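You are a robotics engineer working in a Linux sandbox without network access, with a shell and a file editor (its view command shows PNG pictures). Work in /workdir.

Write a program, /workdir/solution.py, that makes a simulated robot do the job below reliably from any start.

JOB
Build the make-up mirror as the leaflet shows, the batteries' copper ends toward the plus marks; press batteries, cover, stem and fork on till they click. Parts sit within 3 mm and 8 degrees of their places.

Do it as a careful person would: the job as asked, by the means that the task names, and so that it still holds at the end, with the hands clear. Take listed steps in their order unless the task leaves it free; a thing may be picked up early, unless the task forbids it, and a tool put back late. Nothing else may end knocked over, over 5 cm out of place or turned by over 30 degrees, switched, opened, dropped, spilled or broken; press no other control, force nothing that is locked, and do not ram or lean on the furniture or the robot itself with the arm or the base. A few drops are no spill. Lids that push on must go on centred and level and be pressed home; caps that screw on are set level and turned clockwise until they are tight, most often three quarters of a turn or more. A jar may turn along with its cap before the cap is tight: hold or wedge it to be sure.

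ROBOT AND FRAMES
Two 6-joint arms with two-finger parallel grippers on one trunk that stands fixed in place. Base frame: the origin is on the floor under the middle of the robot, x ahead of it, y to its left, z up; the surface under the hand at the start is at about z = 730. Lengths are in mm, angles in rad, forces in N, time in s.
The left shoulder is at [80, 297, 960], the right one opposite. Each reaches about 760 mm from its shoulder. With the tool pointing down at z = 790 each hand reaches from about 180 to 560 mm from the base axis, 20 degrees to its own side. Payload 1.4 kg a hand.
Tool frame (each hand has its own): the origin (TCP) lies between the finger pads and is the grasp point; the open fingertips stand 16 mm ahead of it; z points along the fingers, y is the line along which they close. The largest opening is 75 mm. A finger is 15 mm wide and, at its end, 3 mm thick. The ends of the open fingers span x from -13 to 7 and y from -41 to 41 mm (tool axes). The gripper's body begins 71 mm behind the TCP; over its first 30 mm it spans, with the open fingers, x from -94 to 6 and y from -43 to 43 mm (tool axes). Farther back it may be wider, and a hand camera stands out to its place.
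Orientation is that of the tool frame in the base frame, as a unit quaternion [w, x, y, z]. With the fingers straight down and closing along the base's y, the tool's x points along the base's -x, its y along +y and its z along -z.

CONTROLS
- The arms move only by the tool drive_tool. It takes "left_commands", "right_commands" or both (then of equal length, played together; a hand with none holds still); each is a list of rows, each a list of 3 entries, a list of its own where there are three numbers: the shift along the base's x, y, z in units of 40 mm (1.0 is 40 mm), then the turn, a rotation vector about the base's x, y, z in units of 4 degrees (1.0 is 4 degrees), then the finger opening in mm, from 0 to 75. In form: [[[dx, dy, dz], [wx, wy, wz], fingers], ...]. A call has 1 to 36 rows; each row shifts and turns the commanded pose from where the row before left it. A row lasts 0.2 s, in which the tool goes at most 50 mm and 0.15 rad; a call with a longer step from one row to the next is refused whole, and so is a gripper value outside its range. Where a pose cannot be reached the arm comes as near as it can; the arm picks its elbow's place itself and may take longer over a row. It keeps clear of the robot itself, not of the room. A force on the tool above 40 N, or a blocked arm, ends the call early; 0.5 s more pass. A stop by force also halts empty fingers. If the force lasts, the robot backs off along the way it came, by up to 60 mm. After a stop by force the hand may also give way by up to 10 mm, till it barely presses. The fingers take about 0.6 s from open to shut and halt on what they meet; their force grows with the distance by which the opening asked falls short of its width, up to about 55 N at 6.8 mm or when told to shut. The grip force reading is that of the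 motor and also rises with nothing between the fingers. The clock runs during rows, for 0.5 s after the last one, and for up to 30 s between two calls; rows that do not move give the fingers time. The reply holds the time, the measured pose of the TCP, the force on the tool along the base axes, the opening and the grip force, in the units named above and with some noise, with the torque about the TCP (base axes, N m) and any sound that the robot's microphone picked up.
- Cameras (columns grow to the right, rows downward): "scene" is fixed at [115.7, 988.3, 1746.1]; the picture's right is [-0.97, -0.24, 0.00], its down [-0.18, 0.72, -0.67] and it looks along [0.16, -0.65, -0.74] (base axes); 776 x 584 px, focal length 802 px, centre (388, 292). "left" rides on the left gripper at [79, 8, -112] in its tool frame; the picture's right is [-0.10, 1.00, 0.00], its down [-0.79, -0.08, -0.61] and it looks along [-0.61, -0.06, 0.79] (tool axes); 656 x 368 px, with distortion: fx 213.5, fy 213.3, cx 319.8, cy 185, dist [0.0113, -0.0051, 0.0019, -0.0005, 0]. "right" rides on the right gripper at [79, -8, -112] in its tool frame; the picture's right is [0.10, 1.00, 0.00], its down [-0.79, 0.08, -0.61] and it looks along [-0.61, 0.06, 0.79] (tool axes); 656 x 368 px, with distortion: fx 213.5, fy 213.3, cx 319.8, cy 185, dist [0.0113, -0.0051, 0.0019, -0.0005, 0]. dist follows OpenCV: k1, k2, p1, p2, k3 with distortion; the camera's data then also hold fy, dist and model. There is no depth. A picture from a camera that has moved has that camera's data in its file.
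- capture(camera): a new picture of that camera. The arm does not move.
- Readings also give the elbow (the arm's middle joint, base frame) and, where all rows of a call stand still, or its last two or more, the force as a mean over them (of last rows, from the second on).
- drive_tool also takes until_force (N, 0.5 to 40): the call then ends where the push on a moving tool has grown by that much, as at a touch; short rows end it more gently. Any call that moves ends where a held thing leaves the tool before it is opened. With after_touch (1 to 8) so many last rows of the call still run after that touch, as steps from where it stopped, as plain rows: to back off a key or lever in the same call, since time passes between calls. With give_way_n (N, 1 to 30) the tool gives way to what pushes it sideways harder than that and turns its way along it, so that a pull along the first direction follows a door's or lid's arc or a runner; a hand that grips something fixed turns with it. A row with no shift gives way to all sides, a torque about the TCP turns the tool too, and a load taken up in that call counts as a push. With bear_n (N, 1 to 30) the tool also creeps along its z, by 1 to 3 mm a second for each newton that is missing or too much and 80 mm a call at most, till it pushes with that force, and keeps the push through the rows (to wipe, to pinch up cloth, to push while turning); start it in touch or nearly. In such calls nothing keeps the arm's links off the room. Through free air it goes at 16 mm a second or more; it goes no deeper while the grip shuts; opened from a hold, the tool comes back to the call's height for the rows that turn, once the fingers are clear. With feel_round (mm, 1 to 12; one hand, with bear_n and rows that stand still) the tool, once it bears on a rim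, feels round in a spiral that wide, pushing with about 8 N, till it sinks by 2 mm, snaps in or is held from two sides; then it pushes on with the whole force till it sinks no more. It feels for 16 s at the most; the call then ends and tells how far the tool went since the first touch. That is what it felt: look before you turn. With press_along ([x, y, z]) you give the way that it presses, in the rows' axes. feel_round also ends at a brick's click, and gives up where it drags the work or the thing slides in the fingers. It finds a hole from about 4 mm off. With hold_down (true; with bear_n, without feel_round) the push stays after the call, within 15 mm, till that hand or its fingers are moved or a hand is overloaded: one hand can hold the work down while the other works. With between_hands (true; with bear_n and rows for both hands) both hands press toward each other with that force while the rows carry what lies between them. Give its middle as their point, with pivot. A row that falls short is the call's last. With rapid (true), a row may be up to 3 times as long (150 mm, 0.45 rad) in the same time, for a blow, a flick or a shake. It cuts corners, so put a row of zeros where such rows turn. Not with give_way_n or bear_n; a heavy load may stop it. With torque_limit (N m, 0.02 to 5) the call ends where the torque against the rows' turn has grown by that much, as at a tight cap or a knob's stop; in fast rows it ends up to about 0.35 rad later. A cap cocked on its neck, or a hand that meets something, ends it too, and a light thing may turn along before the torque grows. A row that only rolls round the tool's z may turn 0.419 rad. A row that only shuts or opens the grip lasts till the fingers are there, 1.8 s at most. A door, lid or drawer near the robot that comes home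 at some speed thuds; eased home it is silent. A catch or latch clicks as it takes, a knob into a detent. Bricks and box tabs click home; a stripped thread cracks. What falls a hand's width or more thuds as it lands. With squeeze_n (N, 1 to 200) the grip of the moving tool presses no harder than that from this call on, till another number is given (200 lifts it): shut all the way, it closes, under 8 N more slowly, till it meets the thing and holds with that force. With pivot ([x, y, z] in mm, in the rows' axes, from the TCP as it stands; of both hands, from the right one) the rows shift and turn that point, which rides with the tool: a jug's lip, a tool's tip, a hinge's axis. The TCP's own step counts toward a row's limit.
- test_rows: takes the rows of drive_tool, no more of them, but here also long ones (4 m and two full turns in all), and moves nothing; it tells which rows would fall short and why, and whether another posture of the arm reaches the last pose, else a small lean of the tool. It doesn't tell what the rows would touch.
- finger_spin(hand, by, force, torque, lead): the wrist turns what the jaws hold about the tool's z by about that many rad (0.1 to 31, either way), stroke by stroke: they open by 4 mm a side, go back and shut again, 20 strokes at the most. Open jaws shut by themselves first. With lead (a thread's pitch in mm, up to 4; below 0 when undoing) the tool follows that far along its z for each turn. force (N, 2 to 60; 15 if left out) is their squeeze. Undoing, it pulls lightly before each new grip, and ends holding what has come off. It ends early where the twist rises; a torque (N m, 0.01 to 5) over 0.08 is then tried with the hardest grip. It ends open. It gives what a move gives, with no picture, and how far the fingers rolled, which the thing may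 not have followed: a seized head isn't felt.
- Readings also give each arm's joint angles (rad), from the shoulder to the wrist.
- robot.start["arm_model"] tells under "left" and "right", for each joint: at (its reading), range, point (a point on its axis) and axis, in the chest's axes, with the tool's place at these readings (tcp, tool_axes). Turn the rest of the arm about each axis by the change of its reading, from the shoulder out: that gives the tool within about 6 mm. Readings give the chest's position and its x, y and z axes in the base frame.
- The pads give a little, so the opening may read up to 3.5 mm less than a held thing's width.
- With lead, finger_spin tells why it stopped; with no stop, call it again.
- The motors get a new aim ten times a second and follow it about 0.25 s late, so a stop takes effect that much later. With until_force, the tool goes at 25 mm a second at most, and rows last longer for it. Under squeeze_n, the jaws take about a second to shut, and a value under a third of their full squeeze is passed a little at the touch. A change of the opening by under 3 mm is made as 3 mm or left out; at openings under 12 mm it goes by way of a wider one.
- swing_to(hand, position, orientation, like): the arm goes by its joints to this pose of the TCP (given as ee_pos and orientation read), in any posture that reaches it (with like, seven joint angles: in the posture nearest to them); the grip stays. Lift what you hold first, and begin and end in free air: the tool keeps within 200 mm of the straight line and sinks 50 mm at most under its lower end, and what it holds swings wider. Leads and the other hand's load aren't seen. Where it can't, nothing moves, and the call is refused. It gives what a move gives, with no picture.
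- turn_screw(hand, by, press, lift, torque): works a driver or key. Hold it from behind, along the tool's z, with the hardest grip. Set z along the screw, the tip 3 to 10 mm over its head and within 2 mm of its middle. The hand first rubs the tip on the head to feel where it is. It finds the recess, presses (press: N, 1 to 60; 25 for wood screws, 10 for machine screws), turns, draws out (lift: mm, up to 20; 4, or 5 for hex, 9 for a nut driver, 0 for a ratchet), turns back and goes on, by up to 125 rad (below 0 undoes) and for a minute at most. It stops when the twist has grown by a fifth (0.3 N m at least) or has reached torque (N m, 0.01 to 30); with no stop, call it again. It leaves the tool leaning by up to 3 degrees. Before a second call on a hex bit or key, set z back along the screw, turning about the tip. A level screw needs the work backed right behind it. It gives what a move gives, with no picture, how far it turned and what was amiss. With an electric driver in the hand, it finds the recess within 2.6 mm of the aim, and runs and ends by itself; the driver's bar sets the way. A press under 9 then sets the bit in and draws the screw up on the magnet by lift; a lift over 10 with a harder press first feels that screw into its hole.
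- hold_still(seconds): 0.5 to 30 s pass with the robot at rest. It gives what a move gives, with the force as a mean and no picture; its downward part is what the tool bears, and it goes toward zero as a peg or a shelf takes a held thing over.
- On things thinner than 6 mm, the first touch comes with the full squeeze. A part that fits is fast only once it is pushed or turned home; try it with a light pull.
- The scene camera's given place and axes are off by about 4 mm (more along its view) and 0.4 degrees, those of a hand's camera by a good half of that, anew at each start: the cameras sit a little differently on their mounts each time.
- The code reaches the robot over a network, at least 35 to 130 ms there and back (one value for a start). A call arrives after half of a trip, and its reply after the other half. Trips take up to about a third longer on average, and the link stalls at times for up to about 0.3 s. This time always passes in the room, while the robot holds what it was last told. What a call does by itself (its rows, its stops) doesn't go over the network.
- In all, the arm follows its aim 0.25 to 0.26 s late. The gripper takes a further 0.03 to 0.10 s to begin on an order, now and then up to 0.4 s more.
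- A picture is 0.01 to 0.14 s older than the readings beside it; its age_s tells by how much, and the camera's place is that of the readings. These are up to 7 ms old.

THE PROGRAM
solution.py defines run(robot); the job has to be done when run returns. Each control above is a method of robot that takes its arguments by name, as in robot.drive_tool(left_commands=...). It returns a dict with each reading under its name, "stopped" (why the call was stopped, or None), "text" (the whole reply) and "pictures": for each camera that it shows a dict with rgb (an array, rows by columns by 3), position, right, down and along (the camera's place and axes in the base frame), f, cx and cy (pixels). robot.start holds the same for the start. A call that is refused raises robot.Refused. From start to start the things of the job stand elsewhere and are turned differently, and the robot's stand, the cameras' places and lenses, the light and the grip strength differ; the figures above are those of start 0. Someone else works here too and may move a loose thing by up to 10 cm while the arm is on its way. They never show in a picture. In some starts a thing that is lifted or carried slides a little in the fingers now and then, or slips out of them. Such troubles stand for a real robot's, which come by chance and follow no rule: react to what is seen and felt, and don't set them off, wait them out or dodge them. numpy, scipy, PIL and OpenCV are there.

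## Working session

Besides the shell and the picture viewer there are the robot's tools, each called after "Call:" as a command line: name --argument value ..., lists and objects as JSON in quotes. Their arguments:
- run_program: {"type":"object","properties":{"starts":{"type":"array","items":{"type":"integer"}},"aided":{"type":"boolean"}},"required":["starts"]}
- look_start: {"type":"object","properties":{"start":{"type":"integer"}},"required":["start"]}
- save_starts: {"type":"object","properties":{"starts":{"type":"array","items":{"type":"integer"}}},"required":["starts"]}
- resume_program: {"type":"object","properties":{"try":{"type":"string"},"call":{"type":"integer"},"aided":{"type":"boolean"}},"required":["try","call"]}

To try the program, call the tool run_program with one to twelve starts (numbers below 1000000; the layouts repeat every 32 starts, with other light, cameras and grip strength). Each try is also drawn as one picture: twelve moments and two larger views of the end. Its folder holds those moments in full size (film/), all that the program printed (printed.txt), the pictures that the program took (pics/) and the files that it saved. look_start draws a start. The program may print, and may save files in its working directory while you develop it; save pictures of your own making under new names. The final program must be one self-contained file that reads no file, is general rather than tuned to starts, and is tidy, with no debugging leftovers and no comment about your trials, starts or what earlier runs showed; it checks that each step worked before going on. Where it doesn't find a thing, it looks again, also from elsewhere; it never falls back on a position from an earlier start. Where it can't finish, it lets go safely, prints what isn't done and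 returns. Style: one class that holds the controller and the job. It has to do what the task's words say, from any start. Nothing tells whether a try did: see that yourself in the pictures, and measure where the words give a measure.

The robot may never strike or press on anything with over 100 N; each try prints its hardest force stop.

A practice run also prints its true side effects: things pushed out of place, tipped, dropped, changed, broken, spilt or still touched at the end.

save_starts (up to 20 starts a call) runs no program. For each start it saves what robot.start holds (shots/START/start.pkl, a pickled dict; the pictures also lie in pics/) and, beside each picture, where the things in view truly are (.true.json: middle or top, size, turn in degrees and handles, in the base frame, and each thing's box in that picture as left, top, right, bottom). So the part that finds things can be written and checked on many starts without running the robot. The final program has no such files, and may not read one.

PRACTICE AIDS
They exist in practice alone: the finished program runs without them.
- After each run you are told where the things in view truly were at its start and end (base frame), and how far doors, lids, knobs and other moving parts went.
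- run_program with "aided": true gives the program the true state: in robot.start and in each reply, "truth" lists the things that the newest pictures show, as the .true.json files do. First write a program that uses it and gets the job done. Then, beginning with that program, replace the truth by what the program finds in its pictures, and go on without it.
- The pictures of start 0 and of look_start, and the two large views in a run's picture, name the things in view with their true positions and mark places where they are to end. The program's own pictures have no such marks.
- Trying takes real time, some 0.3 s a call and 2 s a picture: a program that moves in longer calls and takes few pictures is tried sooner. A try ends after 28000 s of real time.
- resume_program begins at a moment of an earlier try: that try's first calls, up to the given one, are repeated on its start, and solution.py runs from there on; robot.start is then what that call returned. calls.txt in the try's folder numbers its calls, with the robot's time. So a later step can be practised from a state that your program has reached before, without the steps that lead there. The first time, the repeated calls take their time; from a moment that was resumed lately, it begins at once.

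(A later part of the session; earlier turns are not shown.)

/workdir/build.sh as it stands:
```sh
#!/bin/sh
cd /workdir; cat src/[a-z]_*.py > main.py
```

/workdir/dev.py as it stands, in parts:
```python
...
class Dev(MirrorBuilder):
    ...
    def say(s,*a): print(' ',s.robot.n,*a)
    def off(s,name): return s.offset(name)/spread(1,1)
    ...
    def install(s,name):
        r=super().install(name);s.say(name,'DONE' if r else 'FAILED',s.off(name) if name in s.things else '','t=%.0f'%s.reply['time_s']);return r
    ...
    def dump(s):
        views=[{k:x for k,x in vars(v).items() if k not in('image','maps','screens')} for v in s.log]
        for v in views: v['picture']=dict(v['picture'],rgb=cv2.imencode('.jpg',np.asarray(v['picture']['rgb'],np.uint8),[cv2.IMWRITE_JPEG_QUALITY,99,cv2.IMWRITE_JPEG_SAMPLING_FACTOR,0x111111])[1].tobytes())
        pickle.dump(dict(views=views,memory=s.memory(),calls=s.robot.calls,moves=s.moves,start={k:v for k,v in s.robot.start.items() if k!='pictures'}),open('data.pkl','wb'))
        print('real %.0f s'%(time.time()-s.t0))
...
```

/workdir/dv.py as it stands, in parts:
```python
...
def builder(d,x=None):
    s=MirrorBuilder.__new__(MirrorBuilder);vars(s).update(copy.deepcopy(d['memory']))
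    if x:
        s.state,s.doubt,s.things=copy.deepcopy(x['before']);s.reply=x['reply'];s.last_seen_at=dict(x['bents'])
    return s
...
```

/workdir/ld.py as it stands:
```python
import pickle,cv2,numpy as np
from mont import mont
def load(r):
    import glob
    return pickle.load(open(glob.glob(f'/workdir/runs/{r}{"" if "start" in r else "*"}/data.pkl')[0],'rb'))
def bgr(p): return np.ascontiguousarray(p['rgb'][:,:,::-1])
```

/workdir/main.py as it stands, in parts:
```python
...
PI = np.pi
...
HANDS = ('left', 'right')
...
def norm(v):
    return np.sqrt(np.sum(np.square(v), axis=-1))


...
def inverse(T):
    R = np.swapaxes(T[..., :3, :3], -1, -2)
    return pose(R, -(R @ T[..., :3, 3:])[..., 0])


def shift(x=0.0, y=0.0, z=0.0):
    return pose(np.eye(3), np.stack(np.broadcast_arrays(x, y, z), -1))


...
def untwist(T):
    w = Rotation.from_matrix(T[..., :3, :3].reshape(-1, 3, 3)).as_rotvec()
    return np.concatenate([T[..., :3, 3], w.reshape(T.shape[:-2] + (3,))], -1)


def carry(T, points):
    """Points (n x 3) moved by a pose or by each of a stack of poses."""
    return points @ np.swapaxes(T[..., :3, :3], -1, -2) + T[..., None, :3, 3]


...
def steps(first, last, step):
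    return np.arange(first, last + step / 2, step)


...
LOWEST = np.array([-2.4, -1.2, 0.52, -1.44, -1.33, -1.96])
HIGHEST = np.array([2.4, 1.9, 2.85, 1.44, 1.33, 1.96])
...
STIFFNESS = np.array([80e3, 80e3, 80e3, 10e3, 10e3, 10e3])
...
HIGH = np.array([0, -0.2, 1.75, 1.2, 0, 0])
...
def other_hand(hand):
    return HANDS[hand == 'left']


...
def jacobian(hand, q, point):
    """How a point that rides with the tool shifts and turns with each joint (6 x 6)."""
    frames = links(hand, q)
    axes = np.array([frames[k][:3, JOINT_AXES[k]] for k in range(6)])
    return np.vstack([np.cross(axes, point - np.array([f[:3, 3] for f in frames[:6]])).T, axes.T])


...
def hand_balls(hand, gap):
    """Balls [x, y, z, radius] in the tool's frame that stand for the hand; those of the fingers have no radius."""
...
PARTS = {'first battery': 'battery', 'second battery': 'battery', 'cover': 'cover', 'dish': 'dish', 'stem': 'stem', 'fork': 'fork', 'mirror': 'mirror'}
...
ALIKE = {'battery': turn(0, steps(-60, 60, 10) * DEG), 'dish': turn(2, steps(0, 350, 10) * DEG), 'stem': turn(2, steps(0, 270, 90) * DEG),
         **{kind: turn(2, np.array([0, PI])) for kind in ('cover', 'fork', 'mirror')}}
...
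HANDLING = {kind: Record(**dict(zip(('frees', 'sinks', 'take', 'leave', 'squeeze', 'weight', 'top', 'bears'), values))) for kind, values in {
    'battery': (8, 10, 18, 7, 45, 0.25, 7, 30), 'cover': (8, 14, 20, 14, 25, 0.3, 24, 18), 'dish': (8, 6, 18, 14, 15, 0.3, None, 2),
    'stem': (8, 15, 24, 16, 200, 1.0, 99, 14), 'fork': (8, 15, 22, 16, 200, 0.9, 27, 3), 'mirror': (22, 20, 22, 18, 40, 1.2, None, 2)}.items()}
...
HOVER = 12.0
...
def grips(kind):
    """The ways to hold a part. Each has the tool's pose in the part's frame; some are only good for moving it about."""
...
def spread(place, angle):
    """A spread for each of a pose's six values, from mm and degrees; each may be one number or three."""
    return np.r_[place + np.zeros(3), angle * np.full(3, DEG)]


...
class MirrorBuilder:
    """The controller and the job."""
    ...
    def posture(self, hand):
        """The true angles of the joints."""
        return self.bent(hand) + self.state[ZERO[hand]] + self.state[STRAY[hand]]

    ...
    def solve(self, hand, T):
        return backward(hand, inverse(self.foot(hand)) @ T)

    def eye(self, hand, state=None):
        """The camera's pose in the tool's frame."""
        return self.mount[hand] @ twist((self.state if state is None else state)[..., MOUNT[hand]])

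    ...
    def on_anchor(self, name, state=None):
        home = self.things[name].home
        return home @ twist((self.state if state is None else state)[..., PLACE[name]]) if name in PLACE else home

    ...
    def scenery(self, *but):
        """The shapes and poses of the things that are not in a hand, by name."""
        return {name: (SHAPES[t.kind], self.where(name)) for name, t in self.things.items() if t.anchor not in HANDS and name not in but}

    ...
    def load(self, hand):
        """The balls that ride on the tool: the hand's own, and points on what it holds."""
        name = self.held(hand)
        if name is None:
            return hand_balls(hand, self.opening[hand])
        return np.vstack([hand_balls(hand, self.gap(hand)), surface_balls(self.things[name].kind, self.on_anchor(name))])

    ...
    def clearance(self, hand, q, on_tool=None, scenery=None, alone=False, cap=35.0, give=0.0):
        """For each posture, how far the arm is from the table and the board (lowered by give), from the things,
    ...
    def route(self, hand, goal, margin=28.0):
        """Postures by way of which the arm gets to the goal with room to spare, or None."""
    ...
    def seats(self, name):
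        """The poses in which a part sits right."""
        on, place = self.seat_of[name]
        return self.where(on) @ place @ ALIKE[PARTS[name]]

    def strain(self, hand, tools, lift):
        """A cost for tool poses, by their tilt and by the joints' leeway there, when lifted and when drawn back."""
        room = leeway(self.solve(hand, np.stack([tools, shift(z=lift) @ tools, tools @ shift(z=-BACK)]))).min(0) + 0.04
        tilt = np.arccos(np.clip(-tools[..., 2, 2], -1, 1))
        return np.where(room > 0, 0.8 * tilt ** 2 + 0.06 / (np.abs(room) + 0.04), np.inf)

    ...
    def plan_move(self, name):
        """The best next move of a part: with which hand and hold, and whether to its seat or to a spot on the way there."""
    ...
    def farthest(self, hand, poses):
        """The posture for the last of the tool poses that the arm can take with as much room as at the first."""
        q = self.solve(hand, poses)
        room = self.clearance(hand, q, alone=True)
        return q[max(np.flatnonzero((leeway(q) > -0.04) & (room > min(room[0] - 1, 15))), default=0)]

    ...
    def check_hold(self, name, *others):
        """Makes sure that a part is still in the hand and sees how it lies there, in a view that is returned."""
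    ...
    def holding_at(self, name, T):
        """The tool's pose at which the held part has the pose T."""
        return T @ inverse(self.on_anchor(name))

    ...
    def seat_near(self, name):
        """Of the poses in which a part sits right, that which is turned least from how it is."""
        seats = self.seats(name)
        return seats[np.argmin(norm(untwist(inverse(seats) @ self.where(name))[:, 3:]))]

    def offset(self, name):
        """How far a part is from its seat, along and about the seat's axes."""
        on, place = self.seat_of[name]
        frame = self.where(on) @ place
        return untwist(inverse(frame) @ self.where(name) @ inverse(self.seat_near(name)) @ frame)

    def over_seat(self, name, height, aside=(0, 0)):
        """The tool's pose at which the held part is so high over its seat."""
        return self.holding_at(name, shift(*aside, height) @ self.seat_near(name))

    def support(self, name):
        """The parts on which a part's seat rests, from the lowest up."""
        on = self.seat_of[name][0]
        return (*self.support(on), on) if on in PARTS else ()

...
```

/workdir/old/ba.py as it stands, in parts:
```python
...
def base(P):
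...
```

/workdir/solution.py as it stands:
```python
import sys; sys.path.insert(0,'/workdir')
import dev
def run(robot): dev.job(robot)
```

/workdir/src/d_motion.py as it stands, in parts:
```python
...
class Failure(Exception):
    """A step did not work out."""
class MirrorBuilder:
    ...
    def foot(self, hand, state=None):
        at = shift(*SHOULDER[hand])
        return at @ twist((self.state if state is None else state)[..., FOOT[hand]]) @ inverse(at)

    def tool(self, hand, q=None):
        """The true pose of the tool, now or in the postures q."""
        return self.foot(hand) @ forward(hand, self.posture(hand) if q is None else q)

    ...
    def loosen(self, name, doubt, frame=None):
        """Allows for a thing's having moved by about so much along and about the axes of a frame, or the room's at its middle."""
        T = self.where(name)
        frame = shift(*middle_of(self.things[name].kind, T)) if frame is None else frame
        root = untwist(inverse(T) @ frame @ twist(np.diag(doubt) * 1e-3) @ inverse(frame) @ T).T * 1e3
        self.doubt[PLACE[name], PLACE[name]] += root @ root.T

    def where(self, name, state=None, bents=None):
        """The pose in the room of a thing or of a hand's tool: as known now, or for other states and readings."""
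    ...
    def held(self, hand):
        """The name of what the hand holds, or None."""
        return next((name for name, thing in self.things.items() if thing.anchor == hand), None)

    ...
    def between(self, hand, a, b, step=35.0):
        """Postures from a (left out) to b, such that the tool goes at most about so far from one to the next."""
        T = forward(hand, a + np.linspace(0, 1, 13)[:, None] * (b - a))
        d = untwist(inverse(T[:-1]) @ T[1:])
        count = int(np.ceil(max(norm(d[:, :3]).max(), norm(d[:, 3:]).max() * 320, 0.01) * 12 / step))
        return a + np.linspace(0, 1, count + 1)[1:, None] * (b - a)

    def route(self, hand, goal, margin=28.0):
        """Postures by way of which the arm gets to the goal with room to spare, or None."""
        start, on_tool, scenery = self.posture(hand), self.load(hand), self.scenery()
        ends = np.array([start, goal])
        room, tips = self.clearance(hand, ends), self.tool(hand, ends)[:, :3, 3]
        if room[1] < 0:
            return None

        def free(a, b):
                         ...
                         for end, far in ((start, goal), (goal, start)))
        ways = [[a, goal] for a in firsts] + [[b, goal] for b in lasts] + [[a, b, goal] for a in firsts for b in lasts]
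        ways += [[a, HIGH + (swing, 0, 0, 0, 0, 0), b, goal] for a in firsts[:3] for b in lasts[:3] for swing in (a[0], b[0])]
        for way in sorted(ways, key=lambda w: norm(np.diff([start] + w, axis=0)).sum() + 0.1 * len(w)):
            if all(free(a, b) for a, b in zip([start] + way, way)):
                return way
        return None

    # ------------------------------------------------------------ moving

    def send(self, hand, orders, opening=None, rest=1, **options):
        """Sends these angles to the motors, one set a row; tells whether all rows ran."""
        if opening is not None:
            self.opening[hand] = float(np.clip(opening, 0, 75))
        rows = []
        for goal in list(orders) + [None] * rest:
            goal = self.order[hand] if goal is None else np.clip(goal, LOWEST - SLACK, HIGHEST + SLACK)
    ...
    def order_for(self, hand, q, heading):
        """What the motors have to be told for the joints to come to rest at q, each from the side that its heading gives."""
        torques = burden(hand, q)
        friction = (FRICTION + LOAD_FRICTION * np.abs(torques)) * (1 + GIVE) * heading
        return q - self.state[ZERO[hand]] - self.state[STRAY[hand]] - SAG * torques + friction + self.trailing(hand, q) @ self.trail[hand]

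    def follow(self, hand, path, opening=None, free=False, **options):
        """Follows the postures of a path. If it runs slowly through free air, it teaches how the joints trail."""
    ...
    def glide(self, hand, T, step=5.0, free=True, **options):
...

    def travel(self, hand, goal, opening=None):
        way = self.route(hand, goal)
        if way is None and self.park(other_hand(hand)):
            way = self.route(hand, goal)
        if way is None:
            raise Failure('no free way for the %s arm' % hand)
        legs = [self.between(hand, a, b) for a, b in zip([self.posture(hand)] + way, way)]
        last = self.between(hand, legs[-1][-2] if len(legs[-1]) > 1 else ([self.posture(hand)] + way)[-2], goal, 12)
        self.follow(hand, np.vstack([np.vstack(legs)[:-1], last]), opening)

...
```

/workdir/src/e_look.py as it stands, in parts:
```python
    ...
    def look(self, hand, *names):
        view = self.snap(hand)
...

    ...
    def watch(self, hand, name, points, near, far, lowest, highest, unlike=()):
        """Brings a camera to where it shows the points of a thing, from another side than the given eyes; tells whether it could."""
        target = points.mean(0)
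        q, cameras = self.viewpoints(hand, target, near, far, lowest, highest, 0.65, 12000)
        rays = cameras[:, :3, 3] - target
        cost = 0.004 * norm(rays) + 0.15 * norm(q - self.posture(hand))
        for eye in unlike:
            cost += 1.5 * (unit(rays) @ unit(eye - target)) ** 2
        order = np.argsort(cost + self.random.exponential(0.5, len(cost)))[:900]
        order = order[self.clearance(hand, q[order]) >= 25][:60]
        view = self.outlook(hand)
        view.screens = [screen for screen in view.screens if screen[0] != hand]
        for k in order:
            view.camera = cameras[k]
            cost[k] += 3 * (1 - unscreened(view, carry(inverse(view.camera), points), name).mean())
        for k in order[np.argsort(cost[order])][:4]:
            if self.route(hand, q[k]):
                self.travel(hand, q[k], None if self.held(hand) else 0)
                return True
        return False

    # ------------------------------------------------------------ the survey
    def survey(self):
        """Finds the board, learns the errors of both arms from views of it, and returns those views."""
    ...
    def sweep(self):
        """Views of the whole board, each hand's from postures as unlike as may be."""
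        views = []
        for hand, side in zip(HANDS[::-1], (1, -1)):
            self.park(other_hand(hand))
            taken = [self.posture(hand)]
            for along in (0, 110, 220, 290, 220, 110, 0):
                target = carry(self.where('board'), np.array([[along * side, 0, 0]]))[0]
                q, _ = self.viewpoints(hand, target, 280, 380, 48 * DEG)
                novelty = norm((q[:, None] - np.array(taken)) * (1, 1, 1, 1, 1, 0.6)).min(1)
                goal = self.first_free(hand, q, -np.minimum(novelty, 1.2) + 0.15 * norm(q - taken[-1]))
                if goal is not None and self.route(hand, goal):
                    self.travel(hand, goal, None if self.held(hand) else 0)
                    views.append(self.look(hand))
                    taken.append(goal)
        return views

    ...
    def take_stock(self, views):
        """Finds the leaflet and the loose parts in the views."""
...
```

View /workdir/v/a.png

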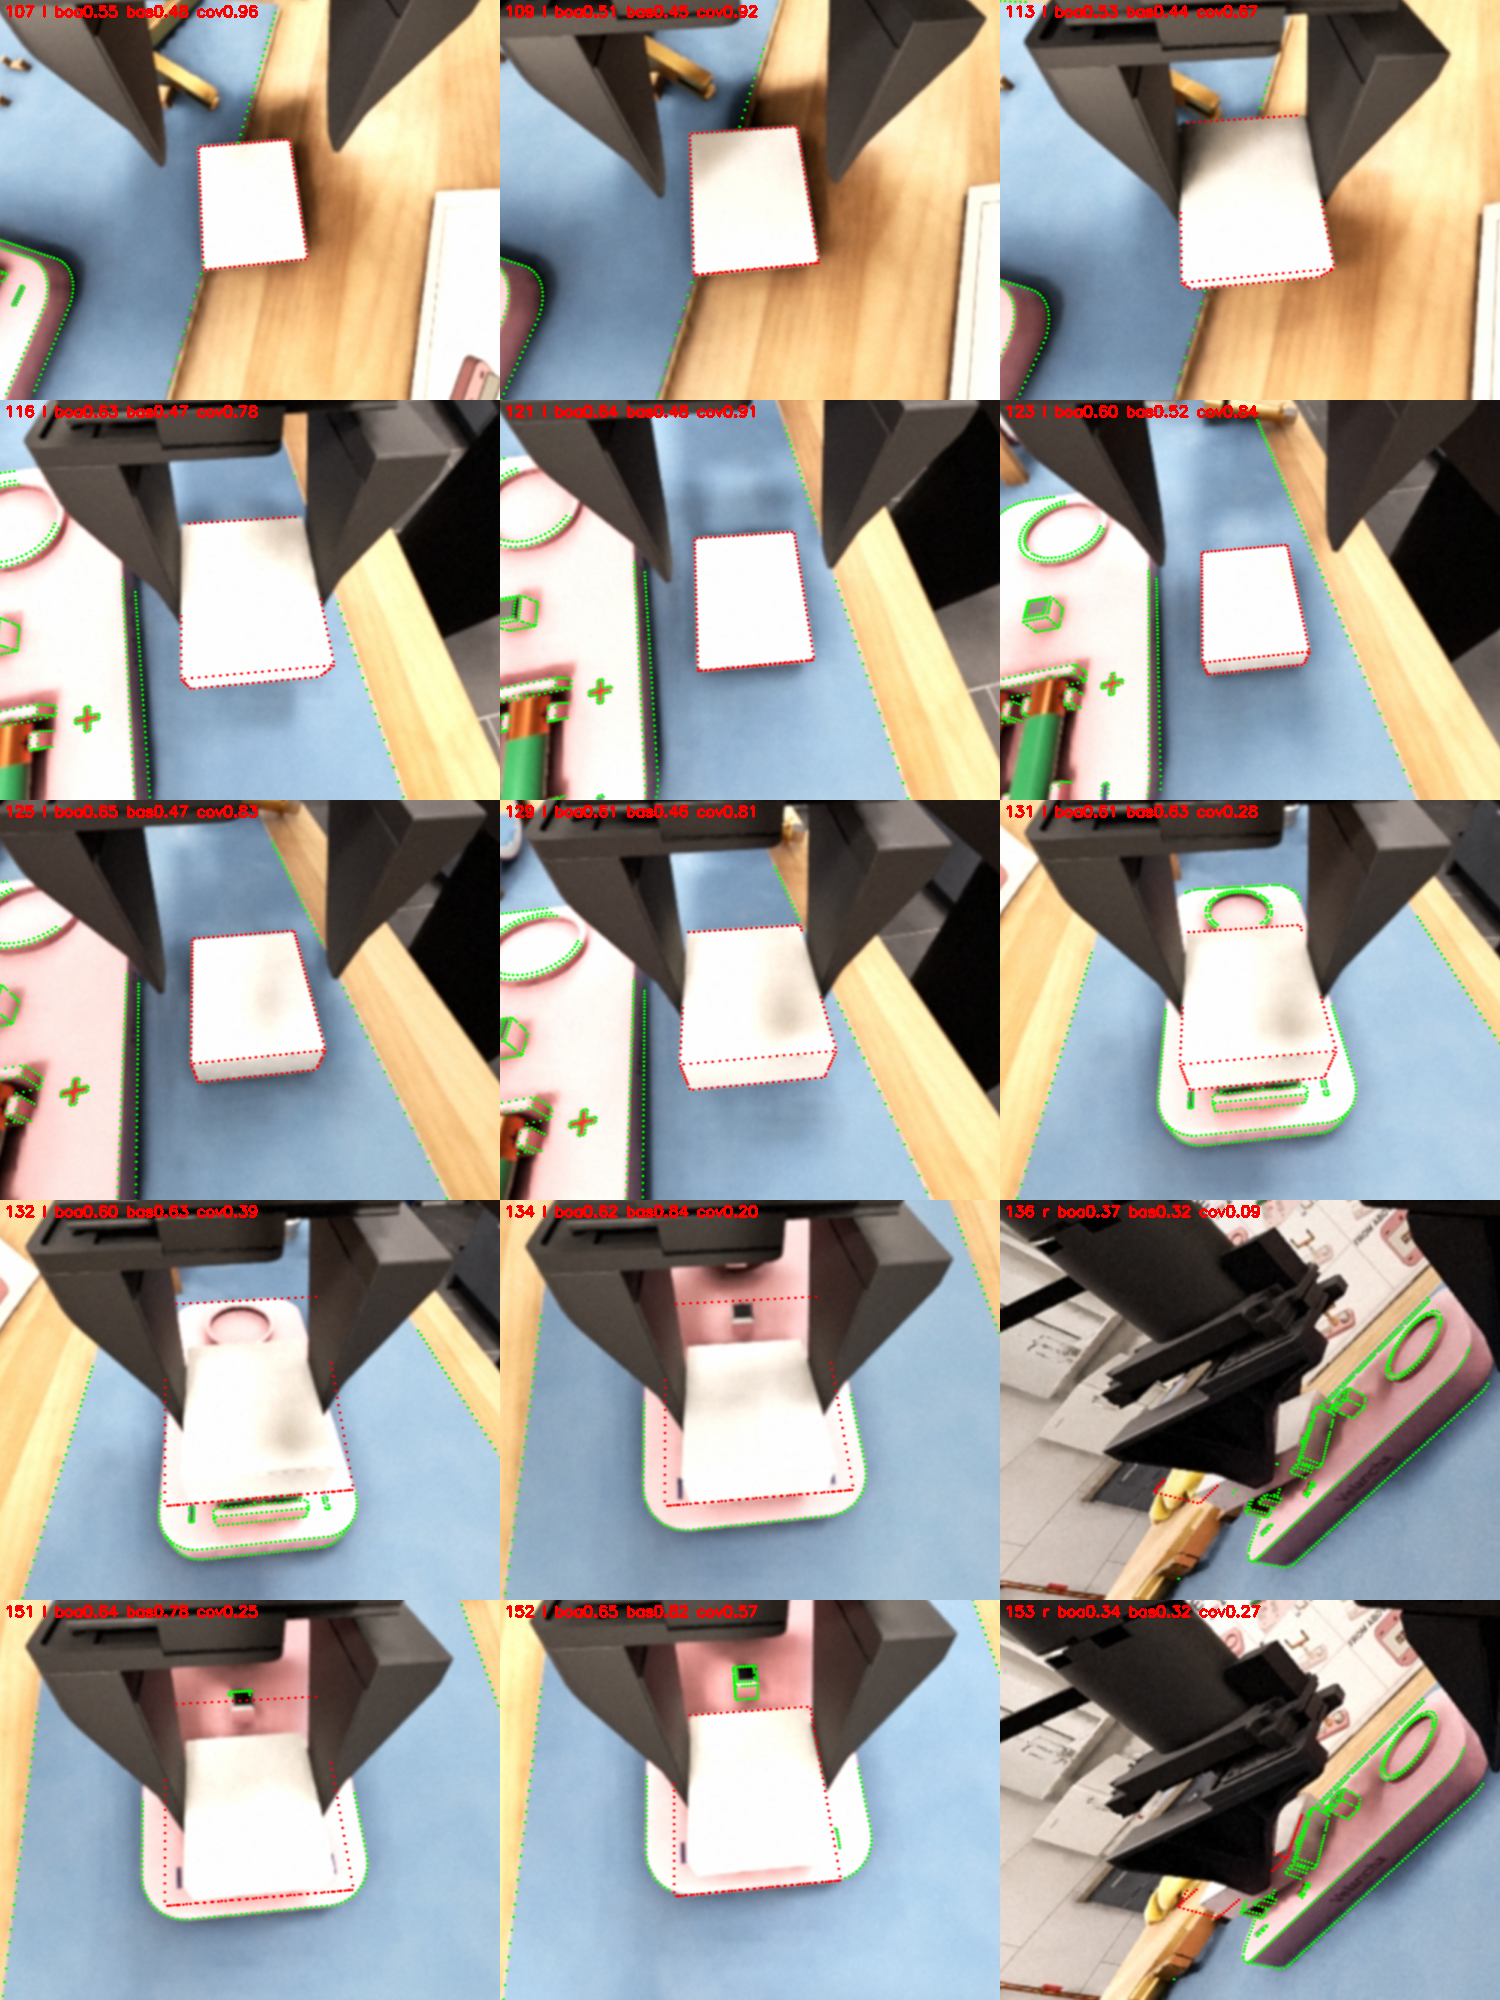

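```bash
cd /workdir
cat > ck.py <<'E'
from dv import *
import pickle
def ck(run,n):
    d=pickle.load(open(f'/workdir/runs/{run}/ck_{n}.pkl','rb'));d.pop('n');s=MirrorBuilder.__new__(MirrorBuilder);vars(s).update(d);s.grips={k:grips(k) for k in ALIKE};return s
def why(s,h,q):
    out={}
    for n,x in s.scenery().items(): out[n]=s.clearance(h,q[None],None,{n:x},True)[0]
    out['other']=s.clearance(h,q[None],None,{})[0]
    return {k:round(v,1) for k,v in out.items() if v<35}
E
cat > t30.py <<'E'
from ck import *
s=ck('026_start32',129);h='left';name='cover';how=HANDLING['cover']
m=s.plan_move(name);print(m.cost,m.seated)
g=s.farthest(h,s.holding_at(name,shift(z=how.sinks+HOVER+steps(0,20,10))@m.goal))
print(why(s,h,s.posture(h)),why(s,h,g),s.posture(h),g)
print([s.route(h,g) is not None for _ in range(5)])
s=ck('026_start32',113)
holds=np.array([s.hold]);holds['pose']=inverse(s.on_anchor(name));print(holds['pose'],s.hold['pose'])
T=s.seats(name)@holds['pose'][0];print(s.solve(h,T),s.strain(h,T,26))
for t in T: 
    q=s.solve(h,t);print({n:round(s.clearance(h,q[None],hand_balls(h,69),{n:x},True,9,4)[0],1) for n,x in s.scenery(name).items()})
for n in (546,735):
    s=ck('026_start33',n)
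    for h in HANDS: print(n,h,s.posture(h),why(s,h,s.posture(h)),[s.route(h,HIGH+(0.75 if h=='left' else -0.75,0,0,0,0,0)) is not None for _ in range(3)])
d=load('026_start32')
for x in d['views']:
    if 38<x['call']<135 and 'after' in x:
        for n,(k,T) in x['after'].items():
            if x['before'][2].get(n) and x['before'][2][n].anchor in HANDS:
                s=builder(d,x);print(x['call'],n,untwist(inverse(x['cam']@inverse(s.eye('left')))@T)/spread(1,1),[ (t['centre']) for t in x['truth'] if t['name'].endswith(k)],T[:3,3])
E
python t30.py
```

```text
0.22216769488214488 True
{'board': np.float64(29.1), 'base': np.float64(25.3)} {'base': np.float64(32.0), 'first battery': np.float64(28.1), 'second battery': np.float64(28.1)} [-0.73  0.48  2.03  0.61 -0.03 -0.88] [-0.42  0.61  1.64  0.89 -0.03 -1.08]
[True, True, True, True, True]
[[[ 0.97  0.    0.26 -1.29]
  [ 0.   -1.   -0.    0.11]
  [ 0.26  0.   -0.97 17.56]
  [ 0.    0.    0.    1.  ]]] [[ 0.96  0.    0.28 -2.21]
 [ 0.   -1.   -0.    0.  ]
 [ 0.28  0.   -0.96 21.69]
 [ 0.    0.    0.    1.  ]]
[[-0.11  0.62  1.95  0.53 -0.26  1.75]
 [-0.52  0.86  1.51  0.92  0.21 -0.97]] [0.26 0.19]
{'stand': np.float64(9.0), 'board': np.float64(9.0), 'base': np.float64(1.2), 'fittings': np.float64(9.0), 'rack': np.float64(9.0), 'mirror': np.float64(9.0), 'leaflet': np.float64(9.0), 'fork': np.float64(9.0), 'stem': np.float64(9.0), 'dish': np.float64(9.0), 'first battery': np.float64(9.0), 'second battery': np.float64(9.0)}
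{'stand': np.float64(9.0), 'board': np.float64(9.0), 'base': np.float64(1.2), 'fittings': np.float64(9.0), 'rack': np.float64(9.0), 'mirror': np.float64(9.0), 'leaflet': np.float64(9.0), 'fork': np.float64(9.0), 'stem': np.float64(9.0), 'dish': np.float64(9.0), 'first battery': np.float64(9.0), 'second battery': np.float64(9.0)}
546 left [-1.05  0.6   2.47 -1.45  1.16  0.08] {'fork': np.float64(33.2)} [False, False, False]
546 right [ 0.2   0.59  2.23 -0.01  0.84 -1.71] {'base': np.float64(34.6), 'fork': np.float64(22.8), 'stem': np.float64(20.4), 'dish': np.float64(26.7)} [False, False, False]
735 left [ 0.76 -0.21  1.75  1.2   0.01  0.02] {} [True, True, True]
735 right [ 0.23  0.77  1.1   1.06  0.51 -1.86] {} [True, True, True]
45 first battery [ -0.85  -0.17  10.5    0.79 179.63   0.29] [[229.0, 201.0, 766.0], [381.0, 280.0, 747.0]] [227.15 198.92 765.33]
47 first battery [ -1.    -0.2   10.6    0.29 179.62   0.33] [[430.0, 182.0, 815.0], [381.0, 280.0, 747.0]] [429.65 179.94 813.89]
49 first battery [ -1.15  -0.09  10.95   0.22 179.36   0.47] [[431.0, 179.0, 798.0], [381.0, 280.0, 747.0]] [429.95 177.01 795.81]
70 second battery [ -0.8   -0.02  10.15 179.98   0.27   0.03] [[431.0, 177.0, 773.0], [380.0, 279.0, 775.0]] [380.18 277.31 774.05]
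88 second battery [ -1.97   0.03  10.97 179.98  -0.05   1.19] [[431.0, 177.0, 773.0], [450.0, 283.0, 776.0]] [450.38 282.16 774.83]
90 second battery [  -1.4    -0.07   11.   -179.93    0.14    0.37] [[431.0, 177.0, 773.0], [409.0, 173.0, 818.0]] [408.52 173.08 817.16]
92 second battery [  -1.38   -0.01   11.05 -179.98   -0.06    0.43] [[431.0, 177.0, 773.0], [405.0, 174.0, 797.0]] [404.57 173.5  796.45]
113 cover [  -3.21    0.11   17.08 -178.27   -0.16  -23.2 ] [[557.0, 287.0, 774.0]] [554.21 285.64 762.19]
116 cover [ -3.18   0.14  18.41 178.92   0.18  18.97] [[308.0, 113.0, 780.0]] [307.13 113.12 770.49]
129 cover [  0.92   0.24  23.15 179.91   0.36  -2.57] [[310.0, 114.0, 780.0]] [309.76 113.81 769.4 ]
131 cover [  0.9    0.19  23.21 179.91   0.35  -2.57] [[421.0, 177.0, 821.0]] [420.12 176.95 810.28]
132 cover [   7.92    1.66   -3.2  -177.5    -1.05  -29.79] [[420.0, 177.0, 822.0]] [420.94 184.82 836.55]
134 cover [   7.9     1.64   -3.18 -177.5    -1.03  -29.78] [[419.0, 170.0, 785.0]] [419.64 171.25 802.51]
```

```bash
cd /workdir && python - <<'E'
import re
p='src/d_motion.py';s=open(p).read()
a=s.index("    def route(self");b=s.index("    # ------------------------------------------------------------ moving")
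s=s[:a]+'''    def route(self, hand, goal, tries=50):
        """Postures by way of which the arm gets to the goal with room to spare, or None. Ways are grown from both ends."""
        on_tool, scenery, margin = self.load(hand), self.scenery(), 28.0
        ends = np.array([self.posture(hand), goal])
        room, tips = self.clearance(hand, ends), self.tool(hand, ends)[:, :3, 3]

        def roomy(q):
            away = norm(self.tool(hand, q)[:, None, :3, 3] - tips)
            return self.clearance(hand, q, on_tool, scenery) >= np.minimum(margin, (room - 2 + margin / 140 * away).min(1))

        def free(a, b):
            path = self.between(hand, a, b, 20)
            return roomy(path[::-4]).all() and roomy(path).all()

        def shortened(way):
            k = next(k for k in range(len(way) - 1, 0, -1) if k == 1 or free(way[0], way[k]))
            return [way[k]] + (shortened(way[k:]) if k < len(way) - 1 else [])

        if room[1] < 0:
            return None
        if free(*ends):
            return [goal]
        trees = [[ends[0]]], [[ends[1]]]
        for attempt in range(tries):
            side = attempt % 2
            way = trees[side][self.random.integers(len(trees[side]))]
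            T, by = self.tool(hand, way[-1]), self.random.uniform(0, 1, (3, 40))
            vias = np.vstack([self.solve(hand, shift(z=120 * by[0]) @ T @ shift(z=-80 * by[1])),
                              way[-1] + by[0, :, None] * (HIGH - way[-1]) * (0, 1, 1, 0, 0, 0) + 0.4 * by[2, :, None] * self.random.normal(size=(40, 6))])
            vias = np.clip(vias, LOWEST, HIGHEST)
            merit = self.clearance(hand, vias, on_tool, scenery, cap=90.0) - 15 * (norm(vias - way[-1]) + norm(vias - ends[1 - side]))
            via = next((v for v in vias[np.argsort(-merit)[:48:6]] if free(way[-1], v)), None)
            if via is not None:
                trees[side].append(way + [via])
                for other in sorted(trees[1 - side], key=lambda w: -self.tool(hand, w[-1])[2, 3] + 50 * norm(w[-1] - via))[:4]:
                    if free(via, other[-1]):
                        return shortened((way + [via] + other[::-1])[::1 - 2 * side])
            if attempt > 8:
                margin = max(8.0, margin - 0.8)
        return None

'''+s[b:]
open(p,'w').write(s)
E
./build.sh; cat > t31.py <<'E'
from ck import *
import time
for run,n in (('026_start33',546),('026_start33',735),('026_start33',467),('026_start32',329),('026_start33',690)):
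    s=ck(run,n)
    for h in HANDS:
        g=HIGH+(0.75 if h=='left' else -0.75,0,0,0,0,0);o=[]
        for _ in range(4):
            t=time.time();w=s.route(h,g);o.append((w and len(w),w and round(float(norm(np.diff([s.posture(h)]+w,axis=0)).sum()),1),round(time.time()-t,1)))
        print(n,h,round(norm(g-s.posture(h)),1),o)
E
python t31.py
```

```text
546 left 3.6 [(2, 3.8, 0.6), (3, 3.8, 1.4), (2, 3.8, 0.6), (2, 3.9, 0.7)]
546 right 2.6 [(2, 2.7, 0.1), (2, 2.7, 0.1), (2, 2.7, 0.0), (3, 2.9, 0.4)]
735 left 0.0 [(1, 0.0, 0.0), (1, 0.0, 0.0), (1, 0.0, 0.0), (1, 0.0, 0.0)]
735 right 2.5 [(1, 2.5, 0.0), (1, 2.5, 0.0), (1, 2.5, 0.0), (1, 2.5, 0.0)]
467 left 3.3 [(2, 3.4, 0.1), (2, 3.4, 0.1), (2, 3.3, 0.1), (2, 3.4, 0.1)]
467 right 1.8 [(1, 1.8, 0.0), (1, 1.8, 0.0), (1, 1.8, 0.0), (1, 1.8, 0.0)]
329 left 1.9 [(1, 1.9, 0.0), (1, 1.9, 0.0), (1, 1.9, 0.0), (1, 1.9, 0.0)]
329 right 2.6 [(2, 2.7, 0.1), (2, 2.7, 0.1), (2, 2.7, 0.1), (2, 2.8, 0.1)]
690 left 2.4 [(2, 2.6, 1.2), (3, 2.6, 1.5), (2, 2.7, 0.1), (2, 2.5, 0.7)]
690 right 2.6 [(2, 2.7, 0.1), (2, 2.7, 0.1), (2, 2.7, 0.1), (2, 2.7, 0.1)]
```

```bash
cd /workdir && python - <<'E'
p='src/d_motion.py';s=open(p).read()
a=s.index("    def travel(self")
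s=s[:a]+'''    def reach(self, hand, goal, opening=None, tries=50):
        """Moves an arm to a posture if there is a free way; tells whether there was."""
        way = self.route(hand, goal, tries)
        if way:
            stops = [self.posture(hand)] + way
            path = np.vstack(stops[:1] + [self.between(hand, a, b) for a, b in zip(stops, way)])
            self.follow(hand, np.vstack([path[1:-1], self.between(hand, path[-2], goal, 12)]), opening)
        return bool(way)

    def travel(self, hand, goal, opening=None):
        """Moves an arm to a posture, with the other taken out of its way if need be."""
        if not self.reach(hand, goal, opening, 12):
            self.park(other_hand(hand))
            if not self.reach(hand, goal, opening):
                raise Failure('no free way for the %s arm' % hand)

    def park(self, hand):
        """Takes an arm out of the other's way."""
        goal = HIGH + (0.75 if hand == 'left' else -0.75, 0, 0, 0, 0, 0)
        if np.abs(self.posture(hand) - goal).max() > 0.1:
            self.reach(hand, goal)
'''
open(p,'w').write(s)
p='src/e_look.py';s=open(p).read()
s=s.replace('''        for k in order[np.argsort(cost[order])][:4]:
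            if self.route(hand, q[k]):
                self.travel(hand, q[k], None if self.held(hand) else 0)
                return True
        return False
''','''        return any(self.reach(hand, q[k], None if self.held(hand) else 0, 12) for k in order[np.argsort(cost[order])][:4])
''')
s=s.replace('''                if goal is not None and self.route(hand, goal):
                    self.travel(hand, goal, None if self.held(hand) else 0)
''','''                if goal is not None and self.reach(hand, goal, None if self.held(hand) else 0, 12):
''')
open(p,'w').write(s)
E
./build.sh
cat > ex1.py <<'E'
from dev import *
class X(Dev):
    def jig(s,name,kind,N,f,turns=1.25,n=8):
        hand=s.things[name].anchor;q=s.posture(hand);T=s.where(name);point=T[:3,3]
        J=jacobian(hand,q,carry(inverse(s.foot(hand)),point[None])[0]);a0=s.random.uniform(0,2*PI)
        an=a0+np.arange(int(turns*n))*2*PI/n
        if kind=='C':
            T0=s.over_seat(name,HANDLING[PARTS[name]].sinks-9,(T-s.seat_near(name))[:2,3])
            s.follow(hand,s.solve(hand,shift(np.r_[3*f*np.cos(an),0],np.r_[3*f*np.sin(an),0])@T0));return
        F=np.vstack([np.c_[f*np.cos(an),f*np.sin(an),-N+0*an],[0,0,-N]]);tau=F@J[:3]
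        arm=norm(J[:3].T)+20
        head=np.tanh(3*tau/arm) if kind=='A' else np.tanh(6*np.diff(tau,axis=0,prepend=0*tau[:1])/arm)
        head[-1]=np.tanh(3*tau[-1]/arm)
        s.send(hand,[s.order_for(hand,q,h)+t/STIFFNESS for h,t in zip(head,tau)])
    def peck(s,name,aside):
        hand,sinks=s.things[name].anchor,HANDLING[PARTS[name]].sinks
        if name in s.tried: return s.trial(name,aside,'AB',True)
        s.tried.add(name)
        for k in range(12):
            a=k*2.4;s.trial(name,np.array([np.cos(a),np.sin(a)])*(1.0 if k<6 else 2.0),('ABC','BCA','CAB')[k%3],False)
            if k%3==2: s.loosen('base',spread((.4,.4,0),(0,0,.2)));s.check_hold(name,*s.support(name));s.look(other_hand(hand),*s.support(name),name)
        return False
    def trial(s,name,aside,kinds,stay):
        hand,sinks=s.things[name].anchor,HANDLING[PARTS[name]].sinks+4*(name=='mirror');o=[]
        s.glide(hand,s.over_seat(name,sinks-5,aside),4.0,free=False);o.append(s.off(name)[:3])
        for k in kinds:
            if s.offset(name)[2]<sinks-5: break
            s.jig(name,k,3,1.5);o+=[k,s.off(name)[:3]]
        ok=s.offset(name)[2]<sinks-5
        s.say(name,'IN ' if ok else 'out',*o,s.off(name)[3:])
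        if ok and stay: s.glide(hand,s.over_seat(name,-2),4.0,free=False);s.say(s.off(name));return True
        s.glide(hand,s.over_seat(name,sinks+HOVER,aside),free=False)
        return False
def job(robot):
    s=X(robot);s.tried=set()
    try:
        s.take_stock(s.survey())
        for n in ('stem','fork','mirror'):
            if not s.install(n): break
    except Exception: traceback.print_exc(file=sys.stdout)
    s.dump()
E
printf "import sys; sys.path.insert(0,'/workdir')\nimport ex1\ndef run(robot): ex1.job(robot)\n" > solution.py; python -c "import ex1"
```

```text
(no output)
```

Call:
run_program --starts '[33,35]' --aided true

```text
start 33: the program ran to its end; ended at 610 s after 308 calls; force stops 0; side effects: none; picture: runs/027_start33/film.png
truly, at the start (base frame, mm): earring dish middle [423.0, -381.0, 746.0], turned -29.0 degrees; round mirror middle [540.0, -238.0, 799.0], turned -84.0 degrees; battery middle [436.0, 231.0, 747.0], turned 6.0 degrees; battery middle [436.0, 136.0, 747.0], turned 44.0 degrees; battery cover middle [274.0, 255.0, 752.0], turned 9.0 degrees; mirror stem middle [376.0, -216.0, 754.0], turned 0.0 degrees; mirror fork middle [506.0, 305.0, 749.0], turned 82.0 degrees; mirror base middle [450.0, -22.0, 758.0], turned -84.0 degrees; blue work board middle [430.0, -24.0, 766.0], turned -84.0 degrees
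truly, at the end (base frame, mm): earring dish middle [423.0, -383.0, 742.0], turned -29.0 degrees; round mirror middle [449.0, -20.0, 934.0], turned -84.0 degrees; battery middle [436.0, 231.0, 747.0], turned 6.0 degrees; battery middle [436.0, 136.0, 747.0], turned 44.0 degrees; battery cover middle [274.0, 255.0, 752.0], turned 9.0 degrees; mirror stem middle [449.0, -20.0, 812.0], turned 96.0 degrees; mirror fork middle [449.0, -20.0, 896.0], turned 96.0 degrees; mirror base middle [449.0, -20.0, 758.0], turned -83.0 degrees; blue work board middle [430.0, -24.0, 766.0], turned -84.0 degrees; make-up mirror leaflet middle [778.0, -79.0, 863.0], turned -91.0 degrees
[0. 0. 0. 0. 0. 0.] t=259
  134 plan fork l w10 tilt 7 90 cost 6.2 seat
  151 fork IN  [-0.6  2.2 13.4] A [-0.9  1.4  2.4] [-0.8  0.4 -0.4]
  155 fork IN  [ 1.1 -0.3 14.5] B [-0.3  1.  13.3] C [-0.9  2.3  3.1] [ 0.1 -0.7  0.7]
  158 fork IN  [ 2.2 -0.9 15. ] C [-0.2  1.4  5.5] [ 0.2 -0.2  0.7]
  163 fork IN  [-0.7  1.1 10.4] A [-0.2  0.3  1.3] [-0.3  0.1 -0.6]
  166 fork IN  [-0.4  0.3 13.3] B [-0.9  0.4  4. ] [-0.1 -0.7  0.2]
  169 fork IN  [ 0.   1.  13.4] C [-0.8  1.3  3.7] [-0.  -0.2  0.2]
  174 fork IN  [ 0.   0.3 11.2] A [0.  0.1 1.8] [-0.2 -0.1 -0.6]
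  177 fork IN  [-0.1  0.2 13.6] B [-0.3 -0.6  4.1] [-0.1 -0.3  0.1]
  180 fork IN  [ 0.2  1.1 13.5] C [-0.7  0.1  3.2] [-0.2  0.   0.1]
  185 fork IN  [ 0.6 -0.9 14. ] A [ 0.1 -0.7  2.1] [-0.3 -0.8 -0.8]
  188 fork IN  [-0.3  0.5 13.1] B [-0.2 -0.5  4.3] [-0.5  0.8 -0.3]
  191 fork IN  [-0.4  0.2 10.7] C [-0.9  0.4  4.6] [ 0.3 -0.5  0.5]
  198 fork IN  [-0.4  0.1 12.9] A [ 0.  -0.7  2.1] [-0.5 -0.5 -0.3]
  199 [-0.6 -0.4  1.9  0.2 -0.2  0.4]
  202 press False [3, 4, 1]
  216 press True [7, 9, 12, 14, 18, 4]
  218 fork DONE [ 0.  0. -0. -0.  0. -0.] t=422
  218 plan mirror r w14 tilt 29 29 cost 1.7 seat
  236 mirror IN  [-1.4  2.4 28.7] A [-1.8  1.7 27.1] B [-3.2  2.  23.5] C [-3.6  2.1 13.2] [ 0.8  0.4 -1.7]
  241 mirror out [ 0.9  4.5 29.7] B [ 1.   5.2 29.5] C [ 0.8  5.2 28.5] A [ 0.8  5.6 28.2] [-1.1 -1.4 -0.1]
  246 mirror out [ 2.9  0.4 30.5] C [ 2.6  0.5 30.1] A [ 1.7  0.6 28.2] B [ 0.6  0.1 27.2] [-1.8 -0.3  0.2]
  253 mirror out [-2.2 -1.7 32.3] A [-2.2 -0.6 30.1] B [-3.5 -0.3 28.7] C [ 0.2 -0.6 19.7] [-1.5 -0.4  0.4]
  256 mirror IN  [ 0.4 -0.4 20.5] B [-0.6  0.2 19. ] [-0.3  0.6  0.1]
  259 mirror IN  [-0.1 -0.7 21. ] C [ 4.2 -0.1 18.8] [-0.9 -0.4  0.2]
  264 mirror IN  [ 3.2 -1.1 21.9] A [ 3.8 -0.8 19. ] [-0.7  1.   0. ]
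  268 mirror IN  [-0.6 -1.5 25.3] B [-3.1 -0.6 20. ] C [-3.1 -1.7 16.9] [-0.9  0.3 -0.1]
  271 mirror IN  [-2.1 -2.1 22.7] C [ 3.1 -1.9 17.6] [-0.7 -0.8  0.3]
  279 mirror out [-2.8 -1.4 27.2] A [-2.8 -0.8 25.2] B [-2.6 -0.7 24.3] C [-3.4 -2.8 26.8] [-1.3 -1.2 -0.1]
  284 mirror out [ 3.4  2.5 30.5] B [ 4.9  3.3 30.4] C [ 6.2  4.3 29.9] A [ 5.8  4.3 30. ] [-1.  -1.7  0. ]
  289 mirror out [-0.9 -1.6 29.9] C [-0.  -3.5 28. ] A [-0.5 -2.9 27.4] B [-0.6 -2.7 27.3] [-0.8 -1.8  0.2]
  297 mirror IN  [ 1.2 -0.7 21.3] A [-0.1  0.2  8.4] [-0.   3.1 -0. ]
  298 [ 0.4 -1.1  2.1 -0.5  0.5 -0.2]
  300 press False [2, 0]
  308 mirror DONE [ 1.3  0.3  0.2  0.2 -1.   0.3] t=610
real 1189 s

start 35: the program ran to its end; ended at 1309 s after 751 calls; force stops 0; side effects: mirror stem is still touched; picture: runs/027_start35/film.png
truly, at the start (base frame, mm): earring dish middle [281.0, -259.0, 752.0], turned -34.0 degrees; round mirror middle [502.0, -166.0, 799.0], turned -84.0 degrees; battery middle [502.0, 151.0, 747.0], turned 95.0 degrees; battery middle [302.0, 363.0, 747.0], turned -108.0 degrees; battery cover middle [260.0, 94.0, 752.0], turned -179.0 degrees; mirror stem middle [247.0, -143.0, 749.0], turned -137.0 degrees; mirror fork middle [479.0, 261.0, 751.0], turned 139.0 degrees; mirror base middle [412.0, 51.0, 758.0], turned -84.0 degrees; blue work board middle [392.0, 48.0, 766.0], turned -84.0 degrees
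truly, at the end (base frame, mm): earring dish middle [281.0, -260.0, 752.0], turned -34.0 degrees; round mirror middle [502.0, -167.0, 799.0], turned -84.0 degrees; battery middle [502.0, 150.0, 747.0], turned 95.0 degrees; battery middle [302.0, 362.0, 747.0], turned -108.0 degrees; battery cover middle [260.0, 93.0, 752.0], turned -179.0 degrees; mirror stem middle [409.0, 50.0, 879.0], turned 69.0 degrees; mirror fork middle [480.0, 261.0, 751.0], turned 139.0 degrees; mirror base middle [412.0, 47.0, 758.0], turned -84.0 degrees; blue work board middle [392.0, 47.0, 766.0], turned -84.0 degrees; make-up mirror leaflet middle [750.0, 100.0, 863.0], turned -69.0 degrees
4. ] [-0.4 -0.2  0.7]
  589 stem out [ 3.1 -1.  15.2] A [ 4.6 -1.  15.3] B [ 6.9 -0.3 15.4] [ 0.5 -1.  -0. ]
  595 stem out [ 1.5 -1.3 15.2] A [ 2.4 -1.7 15.2] B [ 4.3 -0.5 15.4] [-0.3 -1.4  0.4]
  596 TROUBLE the stem does not go into its seat
  606 stem out [ 0.9 -0.7 15. ] A [ 0.5 -0.1 14.5] B [ 0.1  0.2 14.5] [ 0.  -0.4  0.2]
  612 stem out [ 1.1  0.3 15. ] A [ 0.2  0.5 14.6] B [ 0.1  0.5 14.5] [-0.3 -0.7  0.7]
  618 stem out [ 0.6 -0.7 14.9] A [ 0.6 -0.6 14.3] B [ 0.1 -0.2 14.2] [-0.4 -0.5  0.5]
  624 stem out [ 1.  -0.3 14.6] A [ 0.9 -0.8 14.3] B [ 1.3 -0.9 14.4] [-0.4 -0.4  0.5]
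  630 stem out [-0.   0.3 15. ] A [ 0.1 -0.  14.7] B [ 0.4  0.  14.8] [-0.4 -1.1  0.8]
  636 stem out [ 0.5 -0.9 11.6] A [ 0.8 -0.6 11. ] B [ 0.6 -0.4 10.9] [ 0.2 -0.5  0.1]
  642 stem out [ 2.7  1.3 15. ] A [ 3.4  0.6 14.7] B [ 3.6  0.2 14.8] [-0.1 -1.2  0.5]
  648 stem out [ 0.6 -1.  15.4] A [ 2.  -1.3 15.4] B [ 2.3 -0.  15.4] [ 0.  -1.2  0.3]
  654 stem out [ 0.7 -0.2 14.6] A [-0.2 -0.4 14. ] B [-0.1 -0.3 14. ] [ 0.1 -0.9  0.3]
  660 stem out [ 4.5  1.5 15.6] A [ 4.5  1.5 15.2] B [ 4.6  0.9 15.1] [-0.2 -1.2  0.6]
  666 stem out [ 4.9  0.9 15.4] A [ 4.2  1.7 15.1] B [ 4.9  0.3 15.2] [-0.1 -2.   0.5]
  672 stem out [ 0.6 -0.4 14.6] A [ 0.1 -0.3 14.1] B [ 0.3 -0.5 14.1] [-0.5 -0.8  0.8]
  673 TROUBLE the stem does not go into its seat
  683 stem out [ 3.4  1.7 15.6] A [ 2.8  2.3 15.5] B [ 3.6  2.5 15.6] [ 0.1 -1.4  0.5]
  689 stem out [ 3.4  3.5 15.6] A [ 3.7  3.5 15.3] B [ 4.7  2.1 15.1] [ 0.1 -1.3  0.7]
  695 stem out [ 2.3 -0.6 15.3] A [ 2.8 -1.5 15.2] B [ 2.9 -2.2 15.5] [-0.6 -1.4  0.5]
  701 stem out [ 0.4 -0.2 14.8] A [-0.2  0.6 14.5] B [ 0.3  0.4 14.5] [-0.1 -0.9  0.8]
  707 stem out [ 0.4 -0.2 14.6] A [ 0.2 -0.  14.2] B [ 0.6 -0.5 14. ] [-0.2 -1.3  0.4]
  713 stem out [ 1.  -1.4 14.8] A [ 0.   0.  14.3] B [-0.3  0.3 14.1] [-0.1 -1.6  0.7]
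  719 stem out [ 0.7 -1.8 15.1] A [ 1.  -2.2 15. ] B [ 0.6 -0.9 13.8] [ 0.1 -1.  -0.1]
  725 stem out [-0.3 -0.  14.7] A [-0.7  0.6 14.2] B [-0.4  0.4 14.2] [-0.1 -0.4  0.9]
  731 stem out [ 2.4 -1.  15.2] A [ 2.  -0.9 15.1] B [ 1.9 -1.8 15.2] [-0.2 -1.6  0.5]
  737 stem out [ 0.3 -2.  15.1] A [ 0.3 -2.  15.1] B [ 0.2  0.1 14.2] [ 0.2 -1.   0.4]
  743 stem out [ 0.7 -0.  14.3] A [ 0.5 -0.7 14.2] B [ 0.2 -0.5 14.1] [-0.  -1.8  0.5]
  749 stem out [ 0.9 -0.2 14.1] A [ 1.1 -0.7 13.9] B [ 1.2 -0.6 14. ] [-0.7 -1.3  0.8]
  750 TROUBLE the stem does not go into its seat
  751 stem FAILED [-3.6 -3.3 68.  -0.9  0.3  0.7] t=1309
real 2758 s
```

```bash
cd /workdir; head -22 runs/027_start33/printed.txt; head -8 runs/027_start35/printed.txt; python sv.py 027_start35 37 58 4 plain
```

```text
  37 plan stem l w18 tilt 39 50 cost 2.1 seat
  63 stem IN  [ 1.2  1.8 15. ] A [-1.1  0.7 10.7] B [-0.3  0.2 10.6] C [-0.9  1.3  7.8] [ 0.1 -0.4  0.2]
  67 stem IN  [ 0.6 -0.4 14.6] B [-0.1 -0.1 10.3] C [-1.1  1.7  6.5] [-0.4 -0.4  0.4]
  70 stem IN  [-0.3  0.8 14.1] C [-1.   0.9  6.3] [-0.5  0.4  0.3]
  75 stem IN  [-0.3  0.3 11.4] A [-0.7  0.2  5.4] [ 0.1 -0.  -0.3]
  78 stem IN  [-0.1 -0.3 11.1] B [-1.   0.   5.4] [0.6 0.7 0.2]
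  81 stem IN  [ 1.3 -1.2 15.6] C [-0.6  0.   4.3] [-0.3  0.6  0.4]
  86 stem IN  [-1.3  1.2 14.6] A [ 0.1 -1.2  7.7] [-0.1  0.2 -0.3]
  89 stem IN  [ 0.6 -0.6 13.6] B [-0.2 -1.1  6.4] [0.3 0.8 0.1]
  92 stem IN  [ 0.5  0.1 13.8] C [ 0.3 -0.4  5. ] [-0.4 -0.2 -0. ]
  97 stem IN  [-0.5 -0.1 12.2] A [-1.   0.1  4.1] [ 0.9  0.5 -0.1]
  100 stem IN  [-0.2  0.2 10.3] B [-1.1 -0.1  4. ] [-0.2  0.8 -0. ]
  103 stem IN  [-0.2  0.2 13.3] C [0.1 0.1 5.7] [-0.3  0.   0.1]
  110 stem IN  [ 0.5  0.4 13.8] A [-0.  -0.   5.5] [ 0.4  0.7 -0.4]
  111 [ 0.6  0.1  2.2 -0.2 -0.5 -0. ]
  117 press False [2, 4, 6, 12, 14, 0]
  132 press True [5, 7, 10, 11, 16, 20, 4]
  134 stem DONE [0. 0. 0. 0. 0. 0.] t=259
  134 plan fork l w10 tilt 7 90 cost 6.2 seat
  151 fork IN  [-0.6  2.2 13.4] A [-0.9  1.4  2.4] [-0.8  0.4 -0.4]
  155 fork IN  [ 1.1 -0.3 14.5] B [-0.3  1.  13.3] C [-0.9  2.3  3.1] [ 0.1 -0.7  0.7]
  158 fork IN  [ 2.2 -0.9 15. ] C [-0.2  1.4  5.5] [ 0.2 -0.2  0.7]
  37 plan stem r w18 tilt 0 10 cost 4.2 spot
  45 plan stem r w18 tilt False 13 cost 4.1 spot
  52 plan stem l w18 tilt 50 39 cost 1.8 seat
  81 stem out [ 0.6 -0.9 16.2] A [-0.1 -0.5 16.3] B [ 0.2  0.3 15.4] C [-0.2  0.4 15.5] [-0.3 -0.9  0.5]
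  86 stem out [-0.  -0.3 16. ] B [-0.   0.7 15.7] C [ 0.   0.4 15.7] A [ 0.4  0.1 15.4] [-0.4 -0.8  0.1]
  91 stem out [ 2.1  2.1 16.4] C [ 3.2  3.5 16.6] A [ 3.1  2.7 16.1] B [ 2.8  3.7 16.1] [-0.6 -1.1  0.4]
  98 stem out [ 0.5  1.3 14.9] A [ 0.2  0.9 15. ] B [-0.   1.5 15. ] C [ 0.   1.2 15.3] [-0.4 -0.6  0. ]
  103 stem out [-0.8  1.  15.8] B [-0.1  1.1 15.2] C [ 0.5  1.4 15.2] A [ 0.1  1.5 15. ] [-0.3 -0.8  0.1]
```

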